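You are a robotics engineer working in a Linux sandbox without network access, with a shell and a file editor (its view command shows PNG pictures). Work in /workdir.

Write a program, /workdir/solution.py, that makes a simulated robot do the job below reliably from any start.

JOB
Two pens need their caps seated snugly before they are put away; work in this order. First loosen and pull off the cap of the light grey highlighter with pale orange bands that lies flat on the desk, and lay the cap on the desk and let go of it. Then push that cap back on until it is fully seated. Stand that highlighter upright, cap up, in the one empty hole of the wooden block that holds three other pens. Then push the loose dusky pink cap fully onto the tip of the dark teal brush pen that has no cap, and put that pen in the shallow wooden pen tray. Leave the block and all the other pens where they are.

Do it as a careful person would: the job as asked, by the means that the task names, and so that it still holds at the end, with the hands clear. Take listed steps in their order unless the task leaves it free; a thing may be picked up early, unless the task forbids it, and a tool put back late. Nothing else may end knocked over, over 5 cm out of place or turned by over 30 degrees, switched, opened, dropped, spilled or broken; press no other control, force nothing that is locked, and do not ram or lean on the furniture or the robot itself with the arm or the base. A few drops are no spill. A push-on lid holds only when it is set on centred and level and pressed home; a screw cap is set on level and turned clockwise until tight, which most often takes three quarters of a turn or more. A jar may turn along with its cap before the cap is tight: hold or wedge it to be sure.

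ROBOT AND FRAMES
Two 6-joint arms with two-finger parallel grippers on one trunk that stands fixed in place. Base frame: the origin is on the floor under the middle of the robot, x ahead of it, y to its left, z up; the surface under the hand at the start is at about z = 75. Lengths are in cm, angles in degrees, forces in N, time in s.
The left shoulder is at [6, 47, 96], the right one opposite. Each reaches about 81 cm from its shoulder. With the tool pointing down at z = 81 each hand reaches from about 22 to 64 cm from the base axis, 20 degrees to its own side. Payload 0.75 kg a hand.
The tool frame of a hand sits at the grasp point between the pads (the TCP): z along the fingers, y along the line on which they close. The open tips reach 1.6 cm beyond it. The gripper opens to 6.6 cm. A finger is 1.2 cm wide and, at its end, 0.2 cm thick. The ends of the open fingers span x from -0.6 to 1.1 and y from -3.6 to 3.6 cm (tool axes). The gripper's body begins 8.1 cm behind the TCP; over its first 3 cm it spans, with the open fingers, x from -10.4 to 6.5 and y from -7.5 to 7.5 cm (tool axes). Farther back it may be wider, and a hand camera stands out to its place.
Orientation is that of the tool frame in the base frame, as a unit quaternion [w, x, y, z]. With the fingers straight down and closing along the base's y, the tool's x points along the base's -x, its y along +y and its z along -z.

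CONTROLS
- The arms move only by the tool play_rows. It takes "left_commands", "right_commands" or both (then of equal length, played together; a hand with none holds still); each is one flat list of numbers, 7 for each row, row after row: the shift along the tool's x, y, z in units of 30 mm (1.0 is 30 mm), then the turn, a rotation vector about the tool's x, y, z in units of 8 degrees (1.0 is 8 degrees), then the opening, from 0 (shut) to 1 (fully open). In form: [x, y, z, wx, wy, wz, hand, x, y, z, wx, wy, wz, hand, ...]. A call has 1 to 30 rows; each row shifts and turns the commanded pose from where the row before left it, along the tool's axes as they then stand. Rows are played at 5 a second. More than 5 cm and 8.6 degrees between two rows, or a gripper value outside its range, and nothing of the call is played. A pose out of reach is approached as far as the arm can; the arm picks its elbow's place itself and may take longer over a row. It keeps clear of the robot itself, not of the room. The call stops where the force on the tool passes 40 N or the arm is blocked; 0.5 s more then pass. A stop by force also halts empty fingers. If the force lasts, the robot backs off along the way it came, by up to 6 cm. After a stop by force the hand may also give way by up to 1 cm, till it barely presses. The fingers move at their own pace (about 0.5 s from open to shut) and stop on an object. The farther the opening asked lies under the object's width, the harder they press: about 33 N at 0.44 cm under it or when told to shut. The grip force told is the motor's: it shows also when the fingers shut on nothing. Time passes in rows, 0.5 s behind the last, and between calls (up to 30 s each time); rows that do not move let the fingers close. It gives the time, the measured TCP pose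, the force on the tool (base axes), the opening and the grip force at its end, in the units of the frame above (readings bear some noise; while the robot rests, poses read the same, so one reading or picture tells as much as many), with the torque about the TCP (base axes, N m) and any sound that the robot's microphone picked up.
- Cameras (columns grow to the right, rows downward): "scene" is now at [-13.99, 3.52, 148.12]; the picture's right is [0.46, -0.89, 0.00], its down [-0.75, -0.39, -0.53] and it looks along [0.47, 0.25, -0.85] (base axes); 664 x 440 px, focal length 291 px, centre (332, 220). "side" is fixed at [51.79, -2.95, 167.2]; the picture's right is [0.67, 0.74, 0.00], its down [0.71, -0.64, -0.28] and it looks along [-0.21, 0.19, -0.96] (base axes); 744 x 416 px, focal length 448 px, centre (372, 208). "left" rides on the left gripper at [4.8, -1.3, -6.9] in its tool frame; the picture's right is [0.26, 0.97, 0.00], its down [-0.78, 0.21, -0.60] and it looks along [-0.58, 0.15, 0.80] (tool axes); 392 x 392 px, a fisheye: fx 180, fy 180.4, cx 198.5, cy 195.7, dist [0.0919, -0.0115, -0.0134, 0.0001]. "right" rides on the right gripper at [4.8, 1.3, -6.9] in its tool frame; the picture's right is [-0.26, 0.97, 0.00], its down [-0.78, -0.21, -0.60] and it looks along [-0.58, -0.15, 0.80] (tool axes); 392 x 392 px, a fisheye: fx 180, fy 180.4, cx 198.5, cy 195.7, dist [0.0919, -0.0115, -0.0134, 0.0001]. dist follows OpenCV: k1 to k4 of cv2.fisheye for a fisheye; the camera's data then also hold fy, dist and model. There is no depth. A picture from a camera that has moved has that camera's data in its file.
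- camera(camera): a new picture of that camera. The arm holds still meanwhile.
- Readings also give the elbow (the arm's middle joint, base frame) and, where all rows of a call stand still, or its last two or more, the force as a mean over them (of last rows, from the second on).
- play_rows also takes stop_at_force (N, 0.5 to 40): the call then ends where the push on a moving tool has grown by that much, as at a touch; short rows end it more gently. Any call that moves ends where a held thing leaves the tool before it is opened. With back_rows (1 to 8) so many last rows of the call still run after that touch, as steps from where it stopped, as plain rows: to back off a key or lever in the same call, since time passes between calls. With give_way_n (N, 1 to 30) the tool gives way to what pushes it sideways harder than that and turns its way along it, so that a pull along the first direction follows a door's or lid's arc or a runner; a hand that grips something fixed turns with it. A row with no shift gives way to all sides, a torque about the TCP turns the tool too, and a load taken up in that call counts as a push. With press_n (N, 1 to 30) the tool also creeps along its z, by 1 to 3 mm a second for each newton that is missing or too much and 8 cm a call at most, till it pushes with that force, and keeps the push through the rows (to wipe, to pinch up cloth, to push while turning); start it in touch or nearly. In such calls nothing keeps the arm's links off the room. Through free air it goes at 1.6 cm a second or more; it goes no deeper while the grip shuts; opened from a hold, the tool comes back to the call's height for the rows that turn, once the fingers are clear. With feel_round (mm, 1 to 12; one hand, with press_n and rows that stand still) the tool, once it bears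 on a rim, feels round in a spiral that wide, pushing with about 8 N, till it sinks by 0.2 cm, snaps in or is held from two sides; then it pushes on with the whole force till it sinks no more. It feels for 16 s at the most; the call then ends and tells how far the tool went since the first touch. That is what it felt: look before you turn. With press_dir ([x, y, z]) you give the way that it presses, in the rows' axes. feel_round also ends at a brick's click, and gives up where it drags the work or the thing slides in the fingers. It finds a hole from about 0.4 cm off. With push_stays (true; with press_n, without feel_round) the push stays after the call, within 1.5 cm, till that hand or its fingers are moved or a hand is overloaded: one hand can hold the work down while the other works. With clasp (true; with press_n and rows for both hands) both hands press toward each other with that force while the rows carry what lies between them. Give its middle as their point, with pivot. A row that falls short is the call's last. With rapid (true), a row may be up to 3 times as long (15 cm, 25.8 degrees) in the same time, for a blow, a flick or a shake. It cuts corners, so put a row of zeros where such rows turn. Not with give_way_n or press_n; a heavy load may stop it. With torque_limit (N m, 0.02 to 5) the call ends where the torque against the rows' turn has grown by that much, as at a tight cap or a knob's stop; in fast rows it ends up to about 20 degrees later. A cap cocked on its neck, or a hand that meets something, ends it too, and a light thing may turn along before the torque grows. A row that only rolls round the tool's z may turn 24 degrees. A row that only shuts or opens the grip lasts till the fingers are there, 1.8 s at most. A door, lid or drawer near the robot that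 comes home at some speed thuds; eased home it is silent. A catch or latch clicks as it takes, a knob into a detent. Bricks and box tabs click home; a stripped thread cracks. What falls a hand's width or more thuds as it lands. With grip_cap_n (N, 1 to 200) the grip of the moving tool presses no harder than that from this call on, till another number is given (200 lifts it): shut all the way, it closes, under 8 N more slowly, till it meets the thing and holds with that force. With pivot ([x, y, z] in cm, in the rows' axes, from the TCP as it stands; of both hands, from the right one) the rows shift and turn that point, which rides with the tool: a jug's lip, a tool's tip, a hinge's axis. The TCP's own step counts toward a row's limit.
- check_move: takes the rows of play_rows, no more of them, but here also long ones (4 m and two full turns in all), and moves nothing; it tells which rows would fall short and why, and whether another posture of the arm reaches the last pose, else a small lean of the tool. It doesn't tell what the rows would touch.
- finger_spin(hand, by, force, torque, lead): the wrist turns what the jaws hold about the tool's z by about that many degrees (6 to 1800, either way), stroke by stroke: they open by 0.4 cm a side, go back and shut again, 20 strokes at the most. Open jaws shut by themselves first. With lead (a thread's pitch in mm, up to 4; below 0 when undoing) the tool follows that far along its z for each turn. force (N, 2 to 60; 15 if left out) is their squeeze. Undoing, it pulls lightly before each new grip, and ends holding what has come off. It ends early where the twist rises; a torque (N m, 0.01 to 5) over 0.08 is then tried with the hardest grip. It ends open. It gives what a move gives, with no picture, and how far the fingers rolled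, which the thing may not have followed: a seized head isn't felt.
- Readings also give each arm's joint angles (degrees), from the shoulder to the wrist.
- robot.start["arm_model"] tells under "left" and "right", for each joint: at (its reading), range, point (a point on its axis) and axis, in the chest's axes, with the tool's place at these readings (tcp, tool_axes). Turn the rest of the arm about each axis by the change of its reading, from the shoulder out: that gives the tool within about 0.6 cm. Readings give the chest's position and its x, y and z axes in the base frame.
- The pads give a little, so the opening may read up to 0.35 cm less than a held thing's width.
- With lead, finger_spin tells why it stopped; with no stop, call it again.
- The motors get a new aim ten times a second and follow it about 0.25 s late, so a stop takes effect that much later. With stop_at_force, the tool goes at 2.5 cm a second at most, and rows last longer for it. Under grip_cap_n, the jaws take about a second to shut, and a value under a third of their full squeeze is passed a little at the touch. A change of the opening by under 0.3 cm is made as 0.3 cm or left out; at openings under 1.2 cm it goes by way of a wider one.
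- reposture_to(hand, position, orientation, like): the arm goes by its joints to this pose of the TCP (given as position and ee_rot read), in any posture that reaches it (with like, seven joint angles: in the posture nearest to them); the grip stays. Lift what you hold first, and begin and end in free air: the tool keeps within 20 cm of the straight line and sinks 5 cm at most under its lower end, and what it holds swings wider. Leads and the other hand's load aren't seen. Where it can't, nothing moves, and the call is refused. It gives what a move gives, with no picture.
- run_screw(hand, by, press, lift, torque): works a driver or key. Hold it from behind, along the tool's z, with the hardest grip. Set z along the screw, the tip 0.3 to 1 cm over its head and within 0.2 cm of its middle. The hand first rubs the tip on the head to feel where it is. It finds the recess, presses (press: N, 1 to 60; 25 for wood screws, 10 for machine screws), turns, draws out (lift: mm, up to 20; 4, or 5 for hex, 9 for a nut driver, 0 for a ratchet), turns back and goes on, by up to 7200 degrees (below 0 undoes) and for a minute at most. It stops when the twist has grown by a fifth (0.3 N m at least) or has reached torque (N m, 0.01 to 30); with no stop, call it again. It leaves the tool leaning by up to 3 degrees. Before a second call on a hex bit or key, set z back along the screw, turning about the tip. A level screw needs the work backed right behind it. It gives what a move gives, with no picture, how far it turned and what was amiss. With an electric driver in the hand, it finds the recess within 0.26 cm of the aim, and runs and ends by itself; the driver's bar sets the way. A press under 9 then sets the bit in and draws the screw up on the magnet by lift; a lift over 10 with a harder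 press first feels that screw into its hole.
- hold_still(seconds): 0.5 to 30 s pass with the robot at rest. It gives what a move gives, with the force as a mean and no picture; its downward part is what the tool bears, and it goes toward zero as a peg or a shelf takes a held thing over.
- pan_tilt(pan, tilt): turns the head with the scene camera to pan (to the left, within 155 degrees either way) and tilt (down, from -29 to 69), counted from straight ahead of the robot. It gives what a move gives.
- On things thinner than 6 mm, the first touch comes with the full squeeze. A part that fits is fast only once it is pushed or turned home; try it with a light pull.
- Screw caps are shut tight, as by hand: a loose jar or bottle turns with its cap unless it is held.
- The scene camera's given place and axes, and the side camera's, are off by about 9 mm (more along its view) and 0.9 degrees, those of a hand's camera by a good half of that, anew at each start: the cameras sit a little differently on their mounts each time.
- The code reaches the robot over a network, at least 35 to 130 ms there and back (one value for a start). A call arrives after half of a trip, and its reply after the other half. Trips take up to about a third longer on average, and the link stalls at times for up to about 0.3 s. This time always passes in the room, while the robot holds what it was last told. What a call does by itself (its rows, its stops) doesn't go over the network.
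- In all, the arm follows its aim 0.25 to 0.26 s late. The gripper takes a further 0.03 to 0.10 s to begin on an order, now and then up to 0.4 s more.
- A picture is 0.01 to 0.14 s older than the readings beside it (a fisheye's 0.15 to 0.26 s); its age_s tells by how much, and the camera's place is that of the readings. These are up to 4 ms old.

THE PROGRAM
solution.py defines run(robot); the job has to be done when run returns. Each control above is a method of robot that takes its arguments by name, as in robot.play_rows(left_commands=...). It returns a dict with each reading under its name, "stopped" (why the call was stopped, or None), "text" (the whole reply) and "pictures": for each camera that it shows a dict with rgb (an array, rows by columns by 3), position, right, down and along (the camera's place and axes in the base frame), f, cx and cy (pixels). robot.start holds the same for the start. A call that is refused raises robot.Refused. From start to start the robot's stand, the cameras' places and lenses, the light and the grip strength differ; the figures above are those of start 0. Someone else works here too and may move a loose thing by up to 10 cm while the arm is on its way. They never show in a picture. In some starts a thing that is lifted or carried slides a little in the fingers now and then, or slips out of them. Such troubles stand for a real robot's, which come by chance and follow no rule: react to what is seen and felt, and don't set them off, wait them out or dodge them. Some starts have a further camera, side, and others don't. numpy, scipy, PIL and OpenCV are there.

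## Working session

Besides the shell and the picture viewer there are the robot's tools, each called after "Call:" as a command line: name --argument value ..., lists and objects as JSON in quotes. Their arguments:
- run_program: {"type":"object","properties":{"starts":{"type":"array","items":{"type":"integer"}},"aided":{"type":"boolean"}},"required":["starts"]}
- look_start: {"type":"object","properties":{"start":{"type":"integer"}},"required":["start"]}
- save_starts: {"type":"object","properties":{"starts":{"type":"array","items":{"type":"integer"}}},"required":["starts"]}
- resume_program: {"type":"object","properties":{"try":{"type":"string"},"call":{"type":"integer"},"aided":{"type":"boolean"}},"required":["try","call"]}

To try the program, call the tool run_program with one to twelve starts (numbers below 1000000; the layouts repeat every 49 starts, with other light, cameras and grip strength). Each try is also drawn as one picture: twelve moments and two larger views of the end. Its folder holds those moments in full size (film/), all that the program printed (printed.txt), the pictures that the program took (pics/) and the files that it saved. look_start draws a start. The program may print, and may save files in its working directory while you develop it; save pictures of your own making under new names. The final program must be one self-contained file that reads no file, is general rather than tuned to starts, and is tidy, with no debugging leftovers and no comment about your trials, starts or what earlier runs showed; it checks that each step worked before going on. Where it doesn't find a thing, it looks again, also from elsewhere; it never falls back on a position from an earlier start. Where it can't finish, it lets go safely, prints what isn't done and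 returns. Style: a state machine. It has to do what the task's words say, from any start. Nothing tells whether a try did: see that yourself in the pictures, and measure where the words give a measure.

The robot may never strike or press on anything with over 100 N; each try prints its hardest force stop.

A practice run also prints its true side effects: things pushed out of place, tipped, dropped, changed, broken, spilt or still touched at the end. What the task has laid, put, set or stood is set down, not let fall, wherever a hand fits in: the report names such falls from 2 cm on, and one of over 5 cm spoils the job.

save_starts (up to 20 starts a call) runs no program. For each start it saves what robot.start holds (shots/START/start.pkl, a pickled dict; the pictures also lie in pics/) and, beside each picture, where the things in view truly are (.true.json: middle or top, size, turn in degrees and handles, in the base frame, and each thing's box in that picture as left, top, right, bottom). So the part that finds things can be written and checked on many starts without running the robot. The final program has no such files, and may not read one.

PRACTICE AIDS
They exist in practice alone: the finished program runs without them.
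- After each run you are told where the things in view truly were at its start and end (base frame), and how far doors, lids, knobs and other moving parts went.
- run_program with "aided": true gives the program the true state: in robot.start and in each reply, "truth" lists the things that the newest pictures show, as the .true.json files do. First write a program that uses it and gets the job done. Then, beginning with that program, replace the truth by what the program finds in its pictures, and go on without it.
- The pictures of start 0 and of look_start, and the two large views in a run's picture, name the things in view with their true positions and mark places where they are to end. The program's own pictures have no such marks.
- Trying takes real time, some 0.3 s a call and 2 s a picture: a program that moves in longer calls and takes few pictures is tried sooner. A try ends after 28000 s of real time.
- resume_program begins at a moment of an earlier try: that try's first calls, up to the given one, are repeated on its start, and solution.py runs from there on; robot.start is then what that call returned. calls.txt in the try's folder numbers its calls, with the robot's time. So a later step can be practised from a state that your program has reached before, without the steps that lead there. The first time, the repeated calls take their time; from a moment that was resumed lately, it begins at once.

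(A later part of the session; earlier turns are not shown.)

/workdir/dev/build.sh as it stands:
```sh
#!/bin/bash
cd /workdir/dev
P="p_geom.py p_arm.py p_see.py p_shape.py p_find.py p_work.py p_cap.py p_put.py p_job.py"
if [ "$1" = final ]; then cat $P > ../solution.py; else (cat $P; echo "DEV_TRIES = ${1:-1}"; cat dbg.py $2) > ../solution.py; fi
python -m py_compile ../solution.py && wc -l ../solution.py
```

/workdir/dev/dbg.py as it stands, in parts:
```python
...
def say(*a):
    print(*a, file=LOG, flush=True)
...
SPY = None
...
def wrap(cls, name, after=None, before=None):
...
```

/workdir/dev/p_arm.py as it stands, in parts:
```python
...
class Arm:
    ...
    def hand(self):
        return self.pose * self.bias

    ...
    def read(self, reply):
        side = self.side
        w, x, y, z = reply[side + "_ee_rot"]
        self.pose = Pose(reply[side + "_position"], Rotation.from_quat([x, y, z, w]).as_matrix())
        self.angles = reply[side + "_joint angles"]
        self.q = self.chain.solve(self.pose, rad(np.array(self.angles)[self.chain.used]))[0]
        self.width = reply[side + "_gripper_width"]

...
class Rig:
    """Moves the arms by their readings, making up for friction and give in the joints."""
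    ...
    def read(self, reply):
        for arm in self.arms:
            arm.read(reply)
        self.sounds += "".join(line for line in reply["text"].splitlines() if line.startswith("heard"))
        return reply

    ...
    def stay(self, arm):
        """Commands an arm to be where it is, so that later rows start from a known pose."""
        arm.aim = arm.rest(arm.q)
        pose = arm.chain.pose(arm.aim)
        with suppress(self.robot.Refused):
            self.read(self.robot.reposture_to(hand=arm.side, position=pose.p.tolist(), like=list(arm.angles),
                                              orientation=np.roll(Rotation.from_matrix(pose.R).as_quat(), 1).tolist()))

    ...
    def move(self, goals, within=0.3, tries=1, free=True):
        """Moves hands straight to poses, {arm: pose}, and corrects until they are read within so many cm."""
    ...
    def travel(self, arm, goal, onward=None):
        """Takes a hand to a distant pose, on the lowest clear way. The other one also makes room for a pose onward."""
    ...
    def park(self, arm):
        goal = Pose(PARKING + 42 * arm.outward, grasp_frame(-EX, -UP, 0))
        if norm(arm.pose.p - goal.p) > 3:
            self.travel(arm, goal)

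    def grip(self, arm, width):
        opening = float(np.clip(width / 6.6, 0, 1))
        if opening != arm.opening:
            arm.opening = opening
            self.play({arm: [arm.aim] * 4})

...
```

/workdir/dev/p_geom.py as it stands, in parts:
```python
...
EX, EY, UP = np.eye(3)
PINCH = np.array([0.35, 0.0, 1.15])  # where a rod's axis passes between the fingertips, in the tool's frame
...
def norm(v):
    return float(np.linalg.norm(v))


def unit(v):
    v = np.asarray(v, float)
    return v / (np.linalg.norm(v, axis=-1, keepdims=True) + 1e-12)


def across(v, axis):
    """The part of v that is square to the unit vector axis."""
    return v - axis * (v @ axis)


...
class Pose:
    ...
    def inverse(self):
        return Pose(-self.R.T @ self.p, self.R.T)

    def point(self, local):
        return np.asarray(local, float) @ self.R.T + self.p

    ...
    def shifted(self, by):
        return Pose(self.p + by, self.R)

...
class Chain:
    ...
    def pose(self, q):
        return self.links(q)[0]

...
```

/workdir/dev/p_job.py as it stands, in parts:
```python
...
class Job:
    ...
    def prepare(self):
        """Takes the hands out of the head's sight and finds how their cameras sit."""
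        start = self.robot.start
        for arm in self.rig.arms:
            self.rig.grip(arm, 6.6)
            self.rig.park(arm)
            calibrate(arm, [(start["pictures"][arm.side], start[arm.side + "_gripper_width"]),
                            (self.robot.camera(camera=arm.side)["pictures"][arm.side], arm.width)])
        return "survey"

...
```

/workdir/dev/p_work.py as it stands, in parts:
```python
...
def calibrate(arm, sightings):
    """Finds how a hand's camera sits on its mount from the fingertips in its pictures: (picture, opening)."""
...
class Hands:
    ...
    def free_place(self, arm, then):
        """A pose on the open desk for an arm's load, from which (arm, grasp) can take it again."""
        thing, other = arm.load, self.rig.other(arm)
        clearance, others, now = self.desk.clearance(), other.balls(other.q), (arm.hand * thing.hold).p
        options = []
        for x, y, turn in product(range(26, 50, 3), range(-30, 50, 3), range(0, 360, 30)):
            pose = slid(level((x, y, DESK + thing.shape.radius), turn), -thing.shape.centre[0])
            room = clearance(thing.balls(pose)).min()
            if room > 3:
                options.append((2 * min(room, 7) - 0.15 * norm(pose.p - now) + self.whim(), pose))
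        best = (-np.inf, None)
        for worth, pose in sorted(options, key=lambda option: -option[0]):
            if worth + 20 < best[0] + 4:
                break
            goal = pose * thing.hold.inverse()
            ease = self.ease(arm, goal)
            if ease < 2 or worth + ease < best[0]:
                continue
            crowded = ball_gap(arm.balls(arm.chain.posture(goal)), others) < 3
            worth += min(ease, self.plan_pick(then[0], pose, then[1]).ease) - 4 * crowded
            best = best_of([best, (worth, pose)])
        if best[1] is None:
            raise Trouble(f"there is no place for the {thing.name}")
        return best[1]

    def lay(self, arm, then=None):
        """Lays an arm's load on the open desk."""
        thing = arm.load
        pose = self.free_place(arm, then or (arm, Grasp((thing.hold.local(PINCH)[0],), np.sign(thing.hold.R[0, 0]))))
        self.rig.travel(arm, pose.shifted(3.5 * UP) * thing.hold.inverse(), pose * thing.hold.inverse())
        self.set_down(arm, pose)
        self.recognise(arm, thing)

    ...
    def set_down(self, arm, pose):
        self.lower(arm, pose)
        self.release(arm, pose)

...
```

```bash
cd /workdir/dev; mkdir -p bak7; cp p_*.py bak7/; python - <<'E'
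import re
def sub(f,a,b):
    s=open(f).read(); assert s.count(a)==1,(f,a,s.count(a)); open(f,'w').write(s.replace(a,b))
sub('p_job.py','''        for arm in self.rig.arms:
            self.rig.grip(arm, 6.6)
            self.rig.park(arm)
            calibrate(''','''        for arm in self.rig.arms:
            self.rig.stay(arm)
            self.rig.grip(arm, 6.6)
            self.rig.park(arm)
            calibrate(''')
sub('p_work.py','''        self.rig.travel(arm, pose.shifted(3.5 * UP) * thing.hold.inverse(), pose * thing.hold.inverse())
        self.set_down(arm, pose)
''','''        goal = pose * thing.hold.inverse()
        self.rig.travel(arm, goal.shifted(4.5 * UP), goal)
        self.rig.move({arm: goal.shifted(3 * UP)}, 0.3, 3)
        self.set_down(arm, pose)
''')
E
sed -n 50,110p p_put.py; sed -i 's/^CYCLES = .*/CYCLES = [0, 0, 0]/' x_stress.py; ./build.sh 6 x_stress.py
```

```text
            right = unit(np.cross(way, UP))
            axes = np.column_stack([right, np.cross(way, right), way]) @ rotation(UP * rad(spin)) @ rotation(EX * -0.4)
            goal = Pose(self.desk.mouth() + 3 * UP - 20 * way, axes) * arm.mount.inverse()
            ease = self.hands.ease(arm, goal, 6.6)
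            if ease > 0:
                balls = arm.balls(arm.chain.posture(goal), 6.6)
                room = min(ball_gap(balls, others), self.rig.room(balls), 5)
                cost = 0.2 * abs(abs(turn) - 90) + 0.08 * abs(spin) + self.hands.whim()
                best = best_of([best, (ease + 6 * room - cost, goal)])
        if best[1] is None:
            raise Trouble("the hole cannot be watched")
        self.rig.grip(arm, 6.6)
        self.rig.travel(arm, best[1])
        self.observe([arm], BLOCK_FAR)

    def observe(self, arms, slack):
        """Looks at the block, and with the holding hand also at the pen."""
        look, block = Look(self.rig, *arms), self.desk.block
        body = Body(block.pose, HOLDER_SLACK)
        look.see_holder(self.watcher, block, body, slack)
        if self.arm in arms:
            depth = -self.misfit()[0]
            showing = self.pen.above_hole(depth)
            look.see_holder(self.arm, block, body, slack, 0.15 if depth > 0 else 0.3)
            look.see(self.watcher, showing, look.loads[self.arm], NEAR, 0.25, self.pen.name)
            look.see(self.arm, showing, look.loads[self.arm], (0.2, 0.08, 0.2, 0, 1, 1))
        look.keep()
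        block.pose = body.pose
        self.rig.boxes = self.desk.boxes()
        return look

    def insert(self):
        """Lowers the pen into the hole by sight, going on only while it is in line."""
        rig, arm, both = self.rig, self.arm, [self.watcher, self.arm]
        self.plan()
        rig.travel(arm, self.hand_at(3.5, self.behind).shifted(2.5 * self.behind))
        self.observe(both, BLOCK_FAR)
        wanted = clear = 0.9
        for step in range(20):
            rig.move({arm: self.hand_at(wanted, self.behind)}, 0.1, 2 if wanted > 0 else 1, wanted > 0)
            self.observe(both, BLOCK_NEAR)
            above, aside, tilt = self.misfit()
            if above < 0.65 - HOLE_DEPTH and aside < 0.5:
                return
            if aside > 0.5 or (wanted < 0 and above > -0.3):
                wanted = clear
            elif wanted < 0 or (aside < 0.12 + 0.006 * step and tilt < 2.5):
                wanted = max(min(wanted, above) - 2.05, 0.2 - HOLE_DEPTH)
        raise Trouble(f"the {self.pen.name} does not go into the hole")

    def lift_out(self):
        """Lifts the pen clear of the block, if it is in or at the hole."""
        above, aside, _ = self.misfit()
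        if above < 2 and aside < 2.5:
            self.rig.move({self.arm: self.arm.hand.shifted((2.5 - above) * UP)}, free=False)

    def let_go(self):
        """Opens the hand, draws it back, and checks that the pen stands."""
        arm = self.arm
        self.rig.play({arm: [arm.rest(arm.q)]})
        arm.load, self.pen.last_place = None, self.desk.mouth()
2182 ../solution.py
```

```bash
cd /workdir/dev; cat >> x_stress.py <<'E'
FB = [0]
wrap(Rig, 'grip', lambda s, r, arm, w: w == 0 and say('  SHUT', SPY.n, arm.side[0], FB[0], SPY.last[arm.side + '_force'], arm.width, np.degrees(arm.q).round()), lambda s, arm, w: FB.__setitem__(0, SPY.last.get(arm.side + '_force')))
E
./build.sh 6 x_stress.py
```

```text
2184 ../solution.py
```

Call:
run_program --starts '[6174,1234,606060,524287,27182,12321]' --aided true

```text
start 6174: the program ran to its end; ended at 1533 s after 814 calls; force stops 4, the hardest at 40 N; side effects: none; picture: runs/043_start6174/film.png
truly, at the start (base frame, cm): apricot highlighter middle [54.2, -3.0, 75.6], turned -90.0 degrees; marker stand's hole top [52.0, 4.1, 75.4], turned -90.0 degrees; rose brush pen middle [54.1, 23.0, 75.5], turned -90.0 degrees; pen tray top [33.0, 26.0, 75.5], turned -90.0 degrees; blush highlighter cap middle [51.9, 6.7, 87.2], turned 0.0 degrees; coral pen cap middle [40.1, 34.5, 76.1], turned -90.0 degrees; moss pen cap middle [40.0, 36.6, 76.1], turned -90.0 degrees; plum pen cap middle [40.2, 32.5, 76.1], turned -90.0 degrees; sepia fineliner cap middle [51.9, 9.3, 87.2], turned 0.0 degrees; sky pen cap middle [40.0, 30.4, 76.1], turned -90.0 degrees; cocoa pen cap middle [40.1, 28.4, 76.1], turned -90.0 degrees; coral brush pen middle [32.6, 34.5, 76.0], turned -90.0 degrees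; plum brush pen middle [32.7, 32.5, 76.0], turned -90.0 degrees; moss brush pen middle [32.5, 36.6, 76.0], turned -90.0 degrees; sky brush pen middle [32.5, 30.4, 76.0], turned -90.0 degrees; mist pen cap middle [40.2, 26.3, 76.1], turned -90.0 degrees
truly, at the end (base frame, cm): apricot highlighter middle [51.9, 4.0, 81.6], turned -128.0 degrees; marker stand's hole top [51.9, 4.1, 75.4], turned -91.0 degrees; rose brush pen middle [33.3, 18.5, 76.1], turned -71.0 degrees; pen tray top [33.0, 26.0, 75.5], turned -90.0 degrees; moss brush pen middle [32.5, 36.6, 76.0], turned -90.0 degrees; coral brush pen middle [32.6, 34.5, 76.0], turned -90.0 degrees; plum brush pen middle [32.7, 32.5, 76.0], turned -90.0 degrees; sky brush pen middle [32.5, 30.4, 76.0], turned -90.0 degrees; moss pen cap middle [40.0, 36.6, 76.1], turned -90.0 degrees; coral pen cap middle [40.1, 34.5, 76.1], turned -90.0 degrees; cocoa brush pen middle [32.6, 28.4, 76.0], turned -90.0 degrees; plum pen cap middle [40.2, 32.5, 76.1], turned -90.0 degrees; sky pen cap middle [40.0, 30.4, 76.1], turned -90.0 degrees; mist brush pen middle [32.7, 26.3, 76.0], turned -90.0 degrees; cocoa pen cap middle [40.1, 28.4, 76.1], turned -90.0 degrees; pen tray middle [33.0, 26.0, 75.8], turned -90.0 degrees
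truly, parts that move: print key slides from 0 (shut) to 2 (open) mm: -0 at the start, -0 to -0 on the way, -0 at the end; cassette flap turns from 0 (shut) to 110 (open) degrees: -0 at the start, -0 to -0 on the way, -0 at the end; label printer's power key slides from 0 (shut) to 2 (open) mm: -0 at the start, -0 to -0 on the way, -0 at the end

start 1234: the program ran to its end; ended at 1405 s after 684 calls; force stops 0; side effects: none; picture: runs/043_start1234/film.png
truly, at the start (base frame, cm): apricot highlighter middle [54.2, -3.0, 75.6], turned -90.0 degrees; marker stand's hole top [52.0, 4.1, 75.4], turned -90.0 degrees; rose brush pen middle [54.1, 23.0, 75.5], turned -90.0 degrees; pen tray top [33.0, 26.0, 75.5], turned -90.0 degrees; black fineliner cap middle [51.9, 11.9, 87.2], turned 0.0 degrees; sepia fineliner cap middle [51.9, 9.3, 87.2], turned 0.0 degrees; blush highlighter cap middle [51.9, 6.7, 87.2], turned 0.0 degrees; brick brush pen middle [32.5, 24.3, 76.0], turned -90.0 degrees; mist brush pen middle [32.7, 26.3, 76.0], turned -90.0 degrees; brick pen cap middle [40.0, 24.3, 76.1], turned -90.0 degrees; mist pen cap middle [40.2, 26.3, 76.1], turned -90.0 degrees; cocoa brush pen middle [32.6, 28.4, 76.0], turned -90.0 degrees; cocoa pen cap middle [40.1, 28.4, 76.1], turned -90.0 degrees; pen tray middle [33.0, 26.0, 75.8], turned -90.0 degrees; sky brush pen middle [32.5, 30.4, 76.0], turned -90.0 degrees; sky pen cap middle [40.0, 30.4, 76.1], turned -90.0 degrees
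truly, at the end (base frame, cm): apricot highlighter middle [51.8, 4.0, 81.6], turned -71.0 degrees; marker stand's hole top [51.9, 4.0, 75.4], turned -91.0 degrees; rose brush pen middle [32.7, 18.1, 76.1], turned 108.0 degrees; pen tray top [33.0, 26.0, 75.5], turned -90.0 degrees; moss brush pen middle [32.5, 36.6, 76.0], turned -90.0 degrees; coral brush pen middle [32.6, 34.5, 76.0], turned -90.0 degrees; plum brush pen middle [32.7, 32.5, 76.0], turned -90.0 degrees; moss pen cap middle [40.0, 36.6, 76.1], turned -90.0 degrees; sky brush pen middle [32.5, 30.4, 76.0], turned -90.0 degrees; coral pen cap middle [40.1, 34.5, 76.1], turned -90.0 degrees; cocoa brush pen middle [32.6, 28.4, 76.0], turned -90.0 degrees; plum pen cap middle [40.2, 32.5, 76.1], turned -90.0 degrees; sky pen cap middle [40.0, 30.4, 76.1], turned -90.0 degrees; mist brush pen middle [32.7, 26.3, 76.0], turned -90.0 degrees; cocoa pen cap middle [40.1, 28.4, 76.1], turned -90.0 degrees; pen tray middle [33.0, 26.0, 75.8], turned -90.0 degrees
truly, parts that move: print key slides from 0 (shut) to 2 (open) mm: -0 at the start, -0 to -0 on the way, -0 at the end; label printer's power key slides from 0 (shut) to 2 (open) mm: -0 at the start, -0 to -0 on the way, -0 at the end; cassette flap turns from 0 (shut) to 110 (open) degrees: -0 at the start, -0 to -0 on the way, -0 at the end; binder clip lever turns from 0 (shut) to 68 (open) degrees: 31.4 at the start, 31.4 to 31.4 on the way, 31.4 at the end

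start 606060: the program ran to its end; ended at 1424 s after 701 calls; force stops 0; side effects: none; picture: runs/043_start606060/film.png
truly, at the start (base frame, cm): apricot highlighter middle [54.2, -8.0, 75.6], turned -90.0 degrees; marker stand's hole top [52.0, -0.9, 75.4], turned -90.0 degrees; rose brush pen middle [54.1, 18.0, 75.5], turned -90.0 degrees; pen tray top [33.0, 21.0, 75.5], turned -90.0 degrees; moss pen cap middle [40.0, 31.6, 76.1], turned -90.0 degrees; coral pen cap middle [40.1, 29.5, 76.1], turned -90.0 degrees; plum pen cap middle [40.2, 27.5, 76.1], turned -90.0 degrees; sky pen cap middle [40.0, 25.4, 76.1], turned -90.0 degrees; cocoa pen cap middle [40.1, 23.4, 76.1], turned -90.0 degrees; mist pen cap middle [40.2, 21.3, 76.1], turned -90.0 degrees; moss brush pen middle [32.5, 31.6, 76.0], turned -90.0 degrees; coral brush pen middle [32.6, 29.5, 76.0], turned -90.0 degrees; plum brush pen middle [32.7, 27.5, 76.0], turned -90.0 degrees; brick pen cap middle [40.0, 19.3, 76.1], turned -90.0 degrees; sky brush pen middle [32.5, 25.4, 76.0], turned -90.0 degrees; bookmark ribbon middle [51.9, 41.1, 75.1], its own corners [[55.2, 41.6, 75.6], [55.0, 42.4, 75.6], [48.6, 40.6, 75.0], [48.9, 39.8, 75.0]], 100% lying open
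truly, at the end (base frame, cm): apricot highlighter middle [52.0, -0.9, 81.6], turned -9.0 degrees; marker stand's hole top [52.0, -1.0, 75.4], turned -90.0 degrees; rose brush pen middle [33.9, 13.3, 76.1], turned -110.0 degrees; pen tray top [33.0, 21.0, 75.5], turned -90.0 degrees; moss brush pen middle [32.5, 31.6, 76.0], turned -90.0 degrees; coral brush pen middle [32.6, 29.5, 76.0], turned -90.0 degrees; moss pen cap middle [40.0, 31.6, 76.1], turned -90.0 degrees; plum brush pen middle [32.7, 27.5, 76.0], turned -90.0 degrees; coral pen cap middle [40.1, 29.5, 76.1], turned -90.0 degrees; sky brush pen middle [32.5, 25.4, 76.0], turned -90.0 degrees; plum pen cap middle [40.2, 27.5, 76.1], turned -90.0 degrees; cocoa brush pen middle [32.6, 23.4, 76.0], turned -90.0 degrees; sky pen cap middle [40.0, 25.4, 76.1], turned -90.0 degrees; eraser middle [25.0, -23.0, 75.6], turned -90.0 degrees; mist brush pen middle [32.7, 21.3, 76.0], turned -90.0 degrees; cocoa pen cap middle [40.1, 23.4, 76.1], turned -90.0 degrees
truly, parts that move: print key slides from 0 (shut) to 2 (open) mm: -0 at the start, -0 to -0 on the way, -0 at the end; label printer's power key slides from 0 (shut) to 2 (open) mm: -0 at the start, -0 to -0 on the way, -0 at the end; cassette flap turns from 0 (shut) to 110 (open) degrees: -0 at the start, -0 to -0 on the way, -0 at the end

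start 524287: the program ran to its end; ended at 1293 s after 615 calls; force stops 0; side effects: none; picture: runs/043_start524287/film.png
truly, at the start (base frame, cm): apricot highlighter middle [54.2, -8.0, 75.6], turned -90.0 degrees; marker stand's hole top [52.0, -0.9, 75.4], turned -90.0 degrees; rose brush pen middle [54.1, 18.0, 75.5], turned -90.0 degrees; pen tray top [33.0, 21.0, 75.5], turned -90.0 degrees; plum pen cap middle [40.2, 27.5, 76.1], turned -90.0 degrees; sky pen cap middle [40.0, 25.4, 76.1], turned -90.0 degrees; coral pen cap middle [40.1, 29.5, 76.1], turned -90.0 degrees; cocoa pen cap middle [40.1, 23.4, 76.1], turned -90.0 degrees; moss pen cap middle [40.0, 31.6, 76.1], turned -90.0 degrees; black fineliner cap middle [51.9, 6.9, 87.2], turned 0.0 degrees; mist pen cap middle [40.2, 21.3, 76.1], turned -90.0 degrees; brick pen cap middle [40.0, 19.3, 76.1], turned -90.0 degrees; plum brush pen middle [32.7, 27.5, 76.0], turned -90.0 degrees; sky brush pen middle [32.5, 25.4, 76.0], turned -90.0 degrees; coral brush pen middle [32.6, 29.5, 76.0], turned -90.0 degrees; cocoa brush pen middle [32.6, 23.4, 76.0], turned -90.0 degrees
truly, at the end (base frame, cm): apricot highlighter middle [52.1, -0.8, 81.6], turned -9.0 degrees; marker stand's hole top [52.1, -0.9, 75.4], turned -89.0 degrees; rose brush pen middle [32.5, 13.4, 76.1], turned 108.0 degrees; pen tray top [33.0, 21.0, 75.5], turned -90.0 degrees; moss brush pen middle [32.5, 31.6, 76.0], turned -90.0 degrees; coral brush pen middle [32.6, 29.5, 76.0], turned -90.0 degrees; moss pen cap middle [40.0, 31.6, 76.1], turned -90.0 degrees; plum brush pen middle [32.7, 27.5, 76.0], turned -90.0 degrees; coral pen cap middle [40.1, 29.5, 76.1], turned -90.0 degrees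; sky brush pen middle [32.5, 25.4, 76.0], turned -90.0 degrees; plum pen cap middle [40.2, 27.5, 76.1], turned -90.0 degrees; cocoa brush pen middle [32.6, 23.4, 76.0], turned -90.0 degrees; sky pen cap middle [40.0, 25.4, 76.1], turned -90.0 degrees; eraser middle [25.0, -23.0, 75.6], turned -90.0 degrees; mist brush pen middle [32.7, 21.3, 76.0], turned -90.0 degrees; cocoa pen cap middle [40.1, 23.4, 76.1], turned -90.0 degrees
truly, parts that move: print key slides from 0 (shut) to 2 (open) mm: -0 at the start, -0 to -0 on the way, -0 at the end; label printer's power key slides from 0 (shut) to 2 (open) mm: -0 at the start, -0 to -0 on the way, -0 at the end; cassette flap turns from 0 (shut) to 110 (open) degrees: -0 at the start, -0 to -0 on the way, -0 at the end

start 27182: the program ran to its end; ended at 1323 s after 661 calls; force stops 2, the hardest at 40 N; side effects: none; picture: runs/043_start27182/film.png
truly, at the start (base frame, cm): apricot highlighter middle [54.2, -8.0, 75.6], turned -90.0 degrees; marker stand's hole top [52.0, -0.9, 75.4], turned -90.0 degrees; rose brush pen middle [54.0, 18.0, 75.5], turned -90.0 degrees; pen tray top [33.0, 21.0, 75.5], turned -90.0 degrees; blush highlighter cap middle [51.9, 1.7, 87.2], turned 0.0 degrees; sepia fineliner cap middle [51.9, 4.3, 87.2], turned 0.0 degrees; black fineliner cap middle [51.9, 6.9, 87.2], turned 0.0 degrees; rose pen cap middle [35.6, 2.0, 75.6], turned -90.0 degrees; mist pen cap middle [40.2, 21.3, 76.1], turned -90.0 degrees; brick pen cap middle [40.0, 19.3, 76.1], turned -90.0 degrees; mist brush pen middle [32.7, 21.3, 76.0], turned -90.0 degrees; cocoa pen cap middle [40.1, 23.4, 76.1], turned -90.0 degrees; brick brush pen middle [32.5, 19.3, 76.0],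 turned -90.0 degrees; cocoa brush pen middle [32.6, 23.4, 76.0], turned -90.0 degrees; blush highlighter middle [52.0, 1.7, 81.6], turned 0.0 degrees; sky pen cap middle [40.0, 25.4, 76.1], turned -90.0 degrees
truly, at the end (base frame, cm): apricot highlighter middle [52.0, -0.9, 81.6], turned 23.0 degrees; marker stand's hole top [52.0, -0.9, 75.4], turned -90.0 degrees; rose brush pen middle [32.7, 13.2, 76.1], turned 108.0 degrees; pen tray top [33.0, 21.0, 75.5], turned -90.0 degrees; moss brush pen middle [32.5, 31.6, 76.0], turned -90.0 degrees; coral brush pen middle [32.6, 29.5, 76.0], turned -90.0 degrees; moss pen cap middle [40.0, 31.6, 76.1], turned -90.0 degrees; plum brush pen middle [32.7, 27.5, 76.0], turned -90.0 degrees; coral pen cap middle [40.1, 29.5, 76.1], turned -90.0 degrees; sky brush pen middle [32.5, 25.4, 76.0], turned -90.0 degrees; plum pen cap middle [40.2, 27.5, 76.1], turned -90.0 degrees; cocoa brush pen middle [32.6, 23.4, 76.0], turned -90.0 degrees; sky pen cap middle [40.0, 25.4, 76.1], turned -90.0 degrees; eraser middle [25.0, -23.0, 75.6], turned -90.0 degrees; mist brush pen middle [32.7, 21.3, 76.0], turned -90.0 degrees; cocoa pen cap middle [40.1, 23.4, 76.1], turned -90.0 degrees
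truly, parts that move: print key slides from 0 (shut) to 2 (open) mm: -0 at the start, -0 to -0 on the way, -0 at the end; label printer's power key slides from 0 (shut) to 2 (open) mm: -0 at the start, -0 to -0 on the way, -0 at the end; cassette flap turns from 0 (shut) to 110 (open) degrees: -0 at the start, -0 to -0 on the way, -0 at the end

start 12321: the program ran to its end; ended at 1197 s after 580 calls; force stops 0; side effects: none; picture: runs/043_start12321/film.png
truly, at the start (base frame, cm): apricot highlighter middle [54.2, -13.0, 75.6], turned -90.0 degrees; marker stand's hole top [52.0, -5.9, 75.4], turned -90.0 degrees; rose brush pen middle [54.0, 13.0, 75.5], turned -90.0 degrees; pen tray top [33.0, 16.0, 75.5], turned -90.0 degrees; brick brush pen middle [32.5, 14.3, 76.0], turned -90.0 degrees; mist brush pen middle [32.7, 16.3, 76.0], turned -90.0 degrees; cocoa brush pen middle [32.6, 18.4, 76.0], turned -90.0 degrees; sky brush pen middle [32.5, 20.4, 76.0], turned -90.0 degrees; pen tray middle [33.0, 16.0, 75.8], turned -90.0 degrees; plum brush pen middle [32.7, 22.5, 76.0], turned -90.0 degrees; brick pen cap middle [40.0, 14.3, 76.1], turned -90.0 degrees; mist pen cap middle [40.2, 16.3, 76.1], turned -90.0 degrees; black fineliner cap middle [51.9, 1.9, 87.2], turned 0.0 degrees; cocoa pen cap middle [40.1, 18.4, 76.1], turned -90.0 degrees; coral brush pen middle [32.6, 24.5, 76.0], turned -90.0 degrees; sky pen cap middle [40.0, 20.4, 76.1], turned -90.0 degrees
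truly, at the end (base frame, cm): apricot highlighter middle [52.1, -5.9, 81.6], turned 0.0 degrees; marker stand's hole top [52.0, -5.9, 75.4], turned -90.0 degrees; rose brush pen middle [33.5, 8.6, 76.1], turned -72.0 degrees; pen tray top [33.0, 16.0, 75.5], turned -90.0 degrees; moss brush pen middle [32.5, 26.6, 76.0], turned -90.0 degrees; eraser middle [25.0, -28.0, 75.6], turned -90.0 degrees; coral brush pen middle [32.6, 24.5, 76.0], turned -90.0 degrees; moss pen cap middle [40.0, 26.6, 76.1], turned -90.0 degrees; plum brush pen middle [32.7, 22.5, 76.0], turned -90.0 degrees; coral pen cap middle [40.1, 24.5, 76.1], turned -90.0 degrees; sky brush pen middle [32.5, 20.4, 76.0], turned -90.0 degrees; plum pen cap middle [40.2, 22.5, 76.1], turned -90.0 degrees; cocoa brush pen middle [32.6, 18.4, 76.0], turned -90.0 degrees; bookmark ribbon middle [51.9, 36.1, 75.1], its own corners [[55.2, 36.6, 75.6], [55.0, 37.5, 75.6], [48.6, 35.6, 75.0], [48.9, 34.8, 75.0]], 100% lying open; sky pen cap middle [40.0, 20.4, 76.1], turned -90.0 degrees; mist brush pen middle [32.7, 16.3, 76.0], turned -90.0 degrees
truly, parts that move: print key slides from 0 (shut) to 2 (open) mm: -0 at the start, -0 to -0 on the way, -0 at the end; label printer's power key slides from 0 (shut) to 2 (open) mm: -0 at the start, -0 to -0 on the way, -0 at the end; cassette flap turns from 0 (shut) to 110 (open) degrees: -0 at the start, -0 to -0 on the way, -0 at the end
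```

```bash
cd /workdir/runs; for d in 043_*; do echo "## $d"; grep -E "TROUBLE|!! threaded|passed its" $d/log.txt | grep -v "cannot reach" | cut -c1-90 | tr '\n' ';'; echo; done; grep -h SHUT 043_*/log.txt | python -c "
import sys,re,numpy as np
A=[]
for l in sys.stdin:
    m=re.findall(r'\[([^\]]*)\]',l); a=[np.array([float(x) for x in re.split('[, ]+',s.strip())]) for s in m]
    A.append((np.linalg.norm(a[0]),np.linalg.norm(a[1]),l.strip()))
A.sort(key=lambda x:-x[1]); print(len(A)); print(np.percentile([a[0] for a in A],[10,50,90,100]),np.percentile([a[1] for a in A],[10,50,90,100]))
for a in A[:12]: print(a[2])
"
```

```text
## 043_start12321
!! threaded 120;!! threaded 256;!! threaded 396;!! threaded 540;
## 043_start1234
!! threaded 167;!! threaded 331;!! threaded 480;!! threaded 639;
## 043_start27182
!! threaded 133;!! threaded 286;!! threaded 436;  !! 447 play_rows stopped in row 2 (left hand): the force on the tool passed its limit at;  TROUBLE 449 a move ended early: stopped in row 2 (left hand): the force on the tool pass;  !! 462 play_rows stopped in row 2 (left hand): the force on the tool passed its limit at;  TROUBLE 464 a move ended early: stopped in row 2 (left hand): the force on the tool pass;!! threaded 617;
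## 043_start524287
!! threaded 135;!! threaded 281;!! threaded 429;!! threaded 571;
## 043_start606060
!! threaded 128;!! threaded 272;!! threaded 453;!! threaded 655;
## 043_start6174
!! threaded 215;  !! 223 play_rows stopped in row 2 (left hand): the force on the tool passed its limit at;  TROUBLE 225 a move ended early: stopped in row 2 (left hand): the force on the tool pass;  !! 236 play_rows stopped in row 2 (left hand): the force on the tool passed its limit at;  TROUBLE 238 a move ended early: stopped in row 2 (left hand): the force on the tool pass;  !! 252 play_rows stopped in row 2 (left hand): the force on the tool passed its limit at;  TROUBLE 254 a move ended early: stopped in row 2 (left hand): the force on the tool pass;!! threaded 443;!! threaded 587;  !! 597 play_rows stopped in row 2 (left hand): the force on the tool passed its limit at;  TROUBLE 599 a move ended early: stopped in row 2 (left hand): the force on the tool pass;!! threaded 770;
73
[ 6.37831679 10.12126474 19.09045619 25.33475873] [ 2.76726213  9.33380951 15.67790934 18.62176146]
SHUT 247 l [7.8, -16.8, 5.7] [6.4, -16.6, 5.5] 1.19 [  64.   53.   67.  -23.   38. -132.]
SHUT 580 l [12.1, -6.5, 3.7] [16.0, -7.2, 3.1] 0.9 [26. 52. 64.  5. 72. 26.]
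SHUT 287 l [3.5, -5.6, 2.4] [12.0, -11.4, 5.4] 1.18 [ 46.  48.  76.  31.  40. 113.]
SHUT 383 l [11.4, -21.5, 3.7] [6.0, -14.6, 6.5] 1.22 [ 60.  52.  69.  24.  37. 134.]
SHUT 26 r [7.5, 6.1, 4.9] [8.7, 10.7, 9.9] 0.96 [  47.   59.   56.  -22.   43. -115.]
SHUT 704 l [-14.0, 5.0, 5.8] [-13.7, 7.3, 4.5] 0.88 [23. 63. 45.  9. 91. 24.]
SHUT 404 l [3.7, -5.9, 6.8] [5.0, -13.6, 7.0] 1.01 [  64.   53.   68.  -24.   39. -129.]
SHUT 97 l [-3.7, 3.5, 6.6] [-9.6, 7.9, 9.7] 1.0 [ 53.  54.  65.  25.  42. 127.]
SHUT 218 r [4.7, 10.5, 8.4] [7.3, 12.1, 5.9] 0.98 [ 62.  49.  76. -26.  73. -46.]
SHUT 599 r [8.9, 23.0, 5.8] [4.2, 10.5, 6.8] 1.17 [ 67.  56.  60. -24.  50. -96.]
SHUT 55 l [-0.8, 8.8, -0.3] [3.1, -12.8, 0.6] 1.01 [  73.   52.   70.  -81.   42. -151.]
SHUT 25 r [15.4, 15.8, 6.2] [7.4, 8.1, 6.9] 0.98 [  47.   59.   55.  -23.   43. -116.]
```

```bash
cd /workdir/runs; awk '/^== recap/{c++} c>=1' 043_start6174/log.txt | grep -E "^==|MISFIT|GAUGE|LEAD|!!|TROUBLE|^      l w|pinch" | cut -c1-175 | sed -n 1,110p
```

```text
== recap call 85 t 192.3 cpu 18
      l w 5.48 bias [ 0.31 -0.02 -0.39] [-0.08  0.47  0.23]
  pinch highlighter's cap left 19.4 hold at 2.10 y 0.00 deep -0.00 lean 28.0 yaw 0.0 roll 0
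      l w 4.48 bias [ 0.09 -0.03 -0.52] [ 0.1   0.59 -0.12]
      l w 2.78 bias [ 0.03  0.02 -0.64] [ 0.32  1.08 -0.59]
      l w 1.0 bias [ 0.03  0.02 -0.64] [ 0.32  1.08 -0.59] hold at 2.07 y -0.05 deep 0.02 lean 27.0 yaw -0.4 true [38.0, -6.5, 80.6] y-48.0 t93
      l w 1.0 bias [-0.21  0.08  0.17] [-1.57  1.85  2.77] hold at 2.02 y -0.04 deep 0.05 lean 27.5 yaw -0.2 true [36.2, -6.2, 83.8] y19.0 t88
  MISFIT [5.04 1.63 7.84 0.  ] true gap 5.79
      l w 1.0 bias [-0.23  0.08  0.13] [-1.65  2.99  2.83] hold at 2.05 y -0.04 deep 0.07 lean 27.1 yaw -0.2 true [38.4, -7.5, 83.3] y25.0 t90
  GAUGE 111 -0.95
      l w 1.0 bias [-0.25  0.06 -0.11] [-0.49  2.02  3.36] hold at 2.21 y 0.07 deep -0.99 lean 25.9 yaw -0.5 true [38.4, -7.5, 83.3] y25.0 t90
  MISFIT [3.1  1.75 1.04 1.  ] true gap 3.41
      l w 1.0 bias [-0.23  0.03 -0.08] [-0.38  1.72  3.4 ] hold at 2.14 y 0.08 deep -1.01 lean 25.9 yaw -0.6 true [39.3, -7.2, 81.8] y26.0 t89
  MISFIT [3.02 0.16 0.69 1.  ] true gap 3.11
      l w 1.0 bias [-0.25  0.03 -0.18] [-0.33  2.35  3.04] hold at 2.20 y 0.06 deep -0.93 lean 27.0 yaw -0.4 true [39.3, -7.3, 82.0] y26.0 t90
  MISFIT [2.06 0.26 0.24 1.  ] true gap 2.16
      l w 1.0 bias [-0.22  0.07 -0.1 ] [-0.48  1.88  3.07] hold at 2.13 y 0.08 deep -1.01 lean 26.7 yaw -0.5 true [39.3, -7.4, 82.1] y26.0 t90
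  MISFIT [2.49 0.23 0.55 1.  ] true gap 2.57
      l w 1.0 bias [-0.23  0.05 -0.1 ] [-0.59  1.6   3.03] hold at 2.05 y 0.08 deep -0.93 lean 26.1 yaw -0.7 true [39.3, -7.4, 82.1] y26.0 t90
  MISFIT [3.06 0.1  0.23 1.  ] true gap 3.02
      l w 1.0 bias [-0.27  0.09 -0.19] [-0.35  2.19  2.49] hold at 2.06 y 0.07 deep -0.88 lean 28.0 yaw -0.6 true [39.3, -7.4, 82.2] y26.0 t90
  MISFIT [2.13 0.09 1.32 1.  ] true gap 2.07
      l w 1.0 bias [-0.28  0.1  -0.13] [-0.32  2.79  2.19] hold at 2.11 y 0.07 deep -0.94 lean 26.3 yaw -0.2 true [39.3, -7.2, 82.0] y27.0 t90
  MISFIT [1.78 0.19 1.7  1.  ] true gap 1.76
  LEAD 143 [ 0.   -0.07  0.01]
      l w 1.0 bias [-0.3   0.14 -0.13] [-0.25  3.09  1.91] hold at 2.25 y 0.08 deep -0.97 lean 25.4 yaw -0.4 true [39.0, -6.7, 81.9] y28.0 t88
  MISFIT [1.4  0.08 1.79 1.  ] true gap 1.58
      l w 1.0 bias [-0.25  0.08 -0.15] [-0.72  2.32  2.76] hold at 2.01 y 0.08 deep -0.98 lean 26.8 yaw -0.5 true [38.7, -6.2, 81.7] y31.0 t88
  MISFIT [2.26 0.28 2.57 1.  ] true gap 2.18
      l w 1.0 bias [-0.28  0.05 -0.12] [-1.06  1.75  3.45] hold at 2.11 y 0.08 deep -1.00 lean 26.6 yaw -0.5 true [38.5, -5.7, 82.0] y28.0 t90
  MISFIT [2.68 0.01 0.63 1.  ] true gap 2.7
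      l w 1.0 bias [-0.28  0.06 -0.13] [-0.71  2.73  2.36] hold at 2.28 y 0.07 deep -0.93 lean 23.3 yaw 0.1 true [38.8, -6.2, 82.1] y27.0 t90
  MISFIT [1.95 0.08 4.76 1.  ] true gap 2.12
      l w 1.0 bias [-0.25  0.11 -0.16] [-0.77  2.42  2.52] hold at 2.00 y 0.08 deep -0.94 lean 27.9 yaw -0.5 true [38.7, -6.3, 82.0] y34.0 t86
  MISFIT [2.19 0.17 5.39 1.  ] true gap 2.07
      l w 1.0 bias [-0.29  0.08 -0.18] [-0.77  1.95  2.42] hold at 2.02 y 0.08 deep -0.86 lean 28.8 yaw -0.7 true [38.8, -6.3, 82.0] y27.0 t90
  MISFIT [2.08 0.12 1.94 1.  ] true gap 2.03
      l w 1.0 bias [-0.3   0.03 -0.17] [-1.05  2.24  2.55] hold at 2.16 y 0.07 deep -0.91 lean 26.6 yaw -0.2 true [38.8, -6.5, 82.2] y24.0 t92
  MISFIT [1.84 0.2  3.17 1.  ] true gap 1.85
      l w 1.0 bias [-0.3   0.06 -0.13] [-1.41  2.11  3.29] hold at 2.12 y 0.09 deep -0.97 lean 26.6 yaw -0.4 true [38.5, -6.1, 82.2] y28.0 t89
  MISFIT [2.25 0.08 0.45 1.  ] true gap 2.34
      l w 1.0 bias [-0.26  0.06 -0.15] [-1.01  2.2   2.66] hold at 2.09 y 0.08 deep -0.92 lean 26.8 yaw -0.2 true [38.6, -6.2, 81.9] y29.0 t89
  MISFIT [2.19 0.31 0.72 1.  ] true gap 2.22
      l w 1.0 bias [-0.28  0.07 -0.09] [-1.66  1.61  3.51] hold at 2.12 y 0.09 deep -1.01 lean 26.6 yaw -0.3 true [38.4, -5.8, 81.9] y28.0 t89
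  MISFIT [2.63 0.29 0.73 1.  ] true gap 2.66
      l w 1.0 bias [-0.26  0.06 -0.08] [-1.64  1.15  3.55] hold at 2.14 y 0.09 deep -1.00 lean 25.7 yaw -0.4 true [38.3, -5.3, 82.2] y27.0 t90
  MISFIT [2.97 0.05 0.4  1.  ] true gap 3.15
      l w 1.0 bias [-0.28  0.09 -0.15] [-1.12  2.02  2.27] hold at 2.00 y 0.08 deep -0.92 lean 28.1 yaw -0.5 true [38.8, -6.2, 82.2] y27.0 t90
  MISFIT [2.21 0.14 1.33 1.  ] true gap 2.12
      l w 1.0 bias [-0.28  0.07 -0.16] [-1.22  2.58  2.25] hold at 2.23 y 0.08 deep -0.92 lean 24.6 yaw -0.1 true [38.8, -6.3, 82.3] y25.0 t91
  MISFIT [1.9  0.12 4.8  1.  ] true gap 2.03
      l w 1.0 bias [-0.28  0.12 -0.17] [-1.05  2.81  1.91] hold at 2.08 y 0.07 deep -0.89 lean 25.2 yaw -0.1 true [38.7, -6.1, 82.3] y32.0 t87
  MISFIT [2.26 0.09 0.56 1.  ] true gap 2.25
      l w 0.98 bias [-0.29  0.17 -0.15] [-0.82  3.94  1.24] hold at 2.13 y 0.08 deep -0.91 lean 25.1 yaw -0.2 true [39.3, -7.5, 82.4] y31.0 t88
  MISFIT [0.8  0.05 2.3  1.  ] true gap 0.86
      l w 0.98 bias [-0.27  0.19 -0.16] [-0.61  4.91  0.66] hold at 2.14 y 0.08 deep -0.90 lean 25.4 yaw -0.1 true [39.2, -7.6, 82.4] y31.0 t88
  MISFIT [0.12 0.01 1.79 1.  ] true gap 0.15
!! threaded 215
  !! 223 play_rows stopped in row 2 (left hand): the force on the tool passed its limit at 40 N (the readings are from after the stop); the commanded pose is now the measured 
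  TROUBLE 225 a move ended early: stopped in row 2 (left hand): the force on the tool passed its limit at 40 N (the readings are from after the stop); the commanded pose is no
      l w 1.0 bias [-0.27  0.14 -0.23] [-0.84  4.69  1.02] hold at 2.11 y 0.09 deep -0.87 lean 26.1 yaw -0.1 true [39.4, -7.8, 82.5] y28.0 t89
  MISFIT [0.12 0.04 1.35 1.  ] true gap 0.15
  !! 236 play_rows stopped in row 2 (left hand): the force on the tool passed its limit at 40 N (the readings are from after the stop); the commanded pose is now the measured 
  TROUBLE 238 a move ended early: stopped in row 2 (left hand): the force on the tool passed its limit at 40 N (the readings are from after the stop); the commanded pose is no
      l w 1.0 bias [-0.27  0.13 -0.22] [-0.96  4.54  1.19] hold at 2.12 y 0.09 deep -0.88 lean 25.8 yaw -0.2 true [39.5, -8.0, 82.5] y26.0 t90
  MISFIT [0.12 0.04 1.06 1.  ] true gap 0.16
  !! 251 play_rows None ['heard: snap']
  !! 252 play_rows stopped in row 2 (left hand): the force on the tool passed its limit at 40 N (the readings are from after the stop); the commanded pose is now the measured 
  TROUBLE 254 a move ended early: stopped in row 2 (left hand): the force on the tool passed its limit at 40 N (the readings are from after the stop); the commanded pose is no
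      l w 1.0 bias [-0.26  0.15 -0.22] [-0.85  4.47  0.9 ] hold at 1.84 y 0.07 deep -0.86 lean 28.1 yaw -0.4 true [39.7, -8.4, 82.7] y25.0 t90
  MISFIT [0.07 0.05 0.88 1.  ] true gap -0.03
== clear call 278 t 465.2 cpu 36
== survey call 279 t 471.6 cpu 36
== uncap call 281 t 472.7 cpu 40
  pinch highlighter right 20.0 hold at -3.50 y 0.00 deep -0.00 lean 28.0 yaw 0.0 roll 0
      l w 4.98 bias [-0.38  0.18 -0.12] [-2.09  0.54  3.31]
      l w 4.48 bias [-0.43  0.16 -0.1 ] [-2.06  0.75  3.3 ]
      l w 2.98 bias [-0.43  0.14 -0.1 ] [-1.97  0.95  3.19]
      l w 2.98 bias [-0.41  0.12 -0.11] [-1.89  1.36  3.  ]
  !! 326 play_rows None ['heard: pop']
      l w 1.08 bias [-0.46  0.07  0.11] [-2.02  0.87  3.24] hold at 1.86 y 0.04 deep 0.05 lean 28.3 yaw 0.2 true [38.8, -1.7, 83.3] y14.0 t92
  MISFIT [4.98 0.78 2.75 0.  ] true gap 5.16
== lay_cap call 330 t 558.9 cpu 45
      l w 5.52 bias [ 0.15 -0.42 -0.06] [0.89 0.12 0.02]
== recap call 349 t 612.2 cpu 46
      l w 5.52 bias [ 0.2  -0.21 -0.2 ] [0.44 0.3  0.02]
  pinch highlighter's cap left 19.7 hold at 2.10 y 0.00 deep -0.00 lean 28.0 yaw 0.0 roll 0
      l w 4.52 bias [ 0.09 -0.06 -0.3 ] [ 0.58  0.32 -0.6 ]
      l w 2.84 bias [ 0.05  0.04 -0.47] [ 0.51  0.35 -0.57]
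      l w 1.18 bias [ 0.05  0.04 -0.47] [ 0.51  0.35 -0.57] hold at 2.23 y 0.03 deep 0.17 lean 28.3 yaw 0.1 true [37.7, 0.0, 80.0] y-32.0 t91
      l w 1.18 bias [-0.39  0.1   0.02] [-1.6   0.45  2.71] hold at 2.21 y 0.06 deep 0.13 lean 28.5 yaw 0.3 true [40.2, -5.7, 82.9] y-48.0 t86
  MISFIT [5.23 2.17 6.28 0.  ] true gap 5.61
      l w 1.18 bias [-0.37  0.04  0.22] [-1.95  1.99  3.26] hold at 2.21 y 0.06 deep 0.13 lean 28.5 yaw 0.3 true [40.2, -5.6, 82.9] y-49.0 t86
  GAUGE 376 -0.09
      l w 1.18 bias [-0.38  0.03  0.06] [-1.87  0.82  3.42] hold at 2.23 y 0.10 deep -0.14 lean 29.0 yaw 0.4 true [40.2, -5.6, 82.9] y-49.0 t86
  MISFIT [3.01 0.25 1.13 1.  ] true gap 3.15
      l w 1.18 bias [-0.35  0.03  0.06] [-1.89  0.85  3.45] hold at 2.22 y 0.09 deep -0.12 lean 28.9 yaw 0.2 true [40.2, -5.6, 82.9] y-49.0 t86
  MISFIT [3.07 0.02 0.22 1.  ] true gap 3.19
      l w 1.18 bias [-0.42  0.11 -0.02] [-1.61  1.49  2.84] hold at 2.20 y 0.09 deep -0.07 lean 29.9 yaw 0.3 true [40.2, -5.6, 83.0] y-50.0 t86
  MISFIT [2.16 0.13 0.37 1.  ] true gap 2.17
      l w 1.18 bias [-0.42  0.1  -0.03] [-1.61  1.79  2.84] hold at 2.21 y 0.09 deep -0.12 lean 30.1 yaw 0.4 true [40.2, -5.6, 83.0] y-51.0 t86
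  MISFIT [1.97 0.08 0.49 1.  ] true gap 1.97
      l w 1.18 bias [-0.4   0.08 -0.05] [-1.75  1.62  2.98] hold at 2.20 y 0.09 deep -0.09 lean 30.9 yaw 0.4 true [40.5, -5.4, 82.9] y-50.0 t87
  MISFIT [1.81 0.27 2.7  1.  ] true gap 1.79
  LEAD 396 [ 0.   -0.07  0.  ]
      l w 1.18 bias [-0.43  0.11 -0.05] [-1.64  1.76  2.91] hold at 2.21 y 0.09 deep -0.08 lean 30.2 yaw 0.2 true [40.3, -5.6, 83.0] y-53.0 t87
  MISFIT [2.16 0.21 1.2  1.  ] true gap 2.12
      l w 1.16 bias [-0.36  0.03  0.05] [-1.93  0.76  3.49] hold at 2.22 y 0.10 deep -0.14 lean 29.8 yaw 0.4 true [40.3, -5.6, 83.1] y-54.0 t87
  MISFIT [2.46 0.02 0.89 1.  ] true gap 2.58
      l w 1.16 bias [-0.38  0.07 -0.02] [-1.74  1.29  3.12] hold at 2.20 y 0.09 deep -0.08 lean 30.1 yaw 0.3 true [40.3, -5.6, 83.1] y-56.0 t87
```

```bash
cd /workdir/dev; cat >> x_stress.py <<'E'
_sq = Rig.squeeze
def sq(self, pushes, forces, enough):
    way = pushes[self.left]; up = unit(across(UP, way)); M = np.array([way, np.cross(up, way), up])
    say('  SQUEEZE', SPY.n, np.degrees(self.left.q).round(), np.degrees(self.right.q).round())
    def e():
        L = SPY.last
        say('     F', SPY.n, 'l', M @ L['left_force'], round(norm(L['left_force'])), 'r', M @ L['right_force'], round(norm(L['right_force'])), 'M', M @ L['left_moment'], M @ L['right_moment'], 'at', M @ self.left.hand.point(PINCH), M @ (self.left.hand.point(PINCH) - self.right.hand.point(PINCH)), self.sounds[-5:])
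        return enough()
    return _sq(self, pushes, forces, e)
Rig.squeeze = sq
E
./build.sh 6 x_stress.py
```

```text
2194 ../solution.py
```

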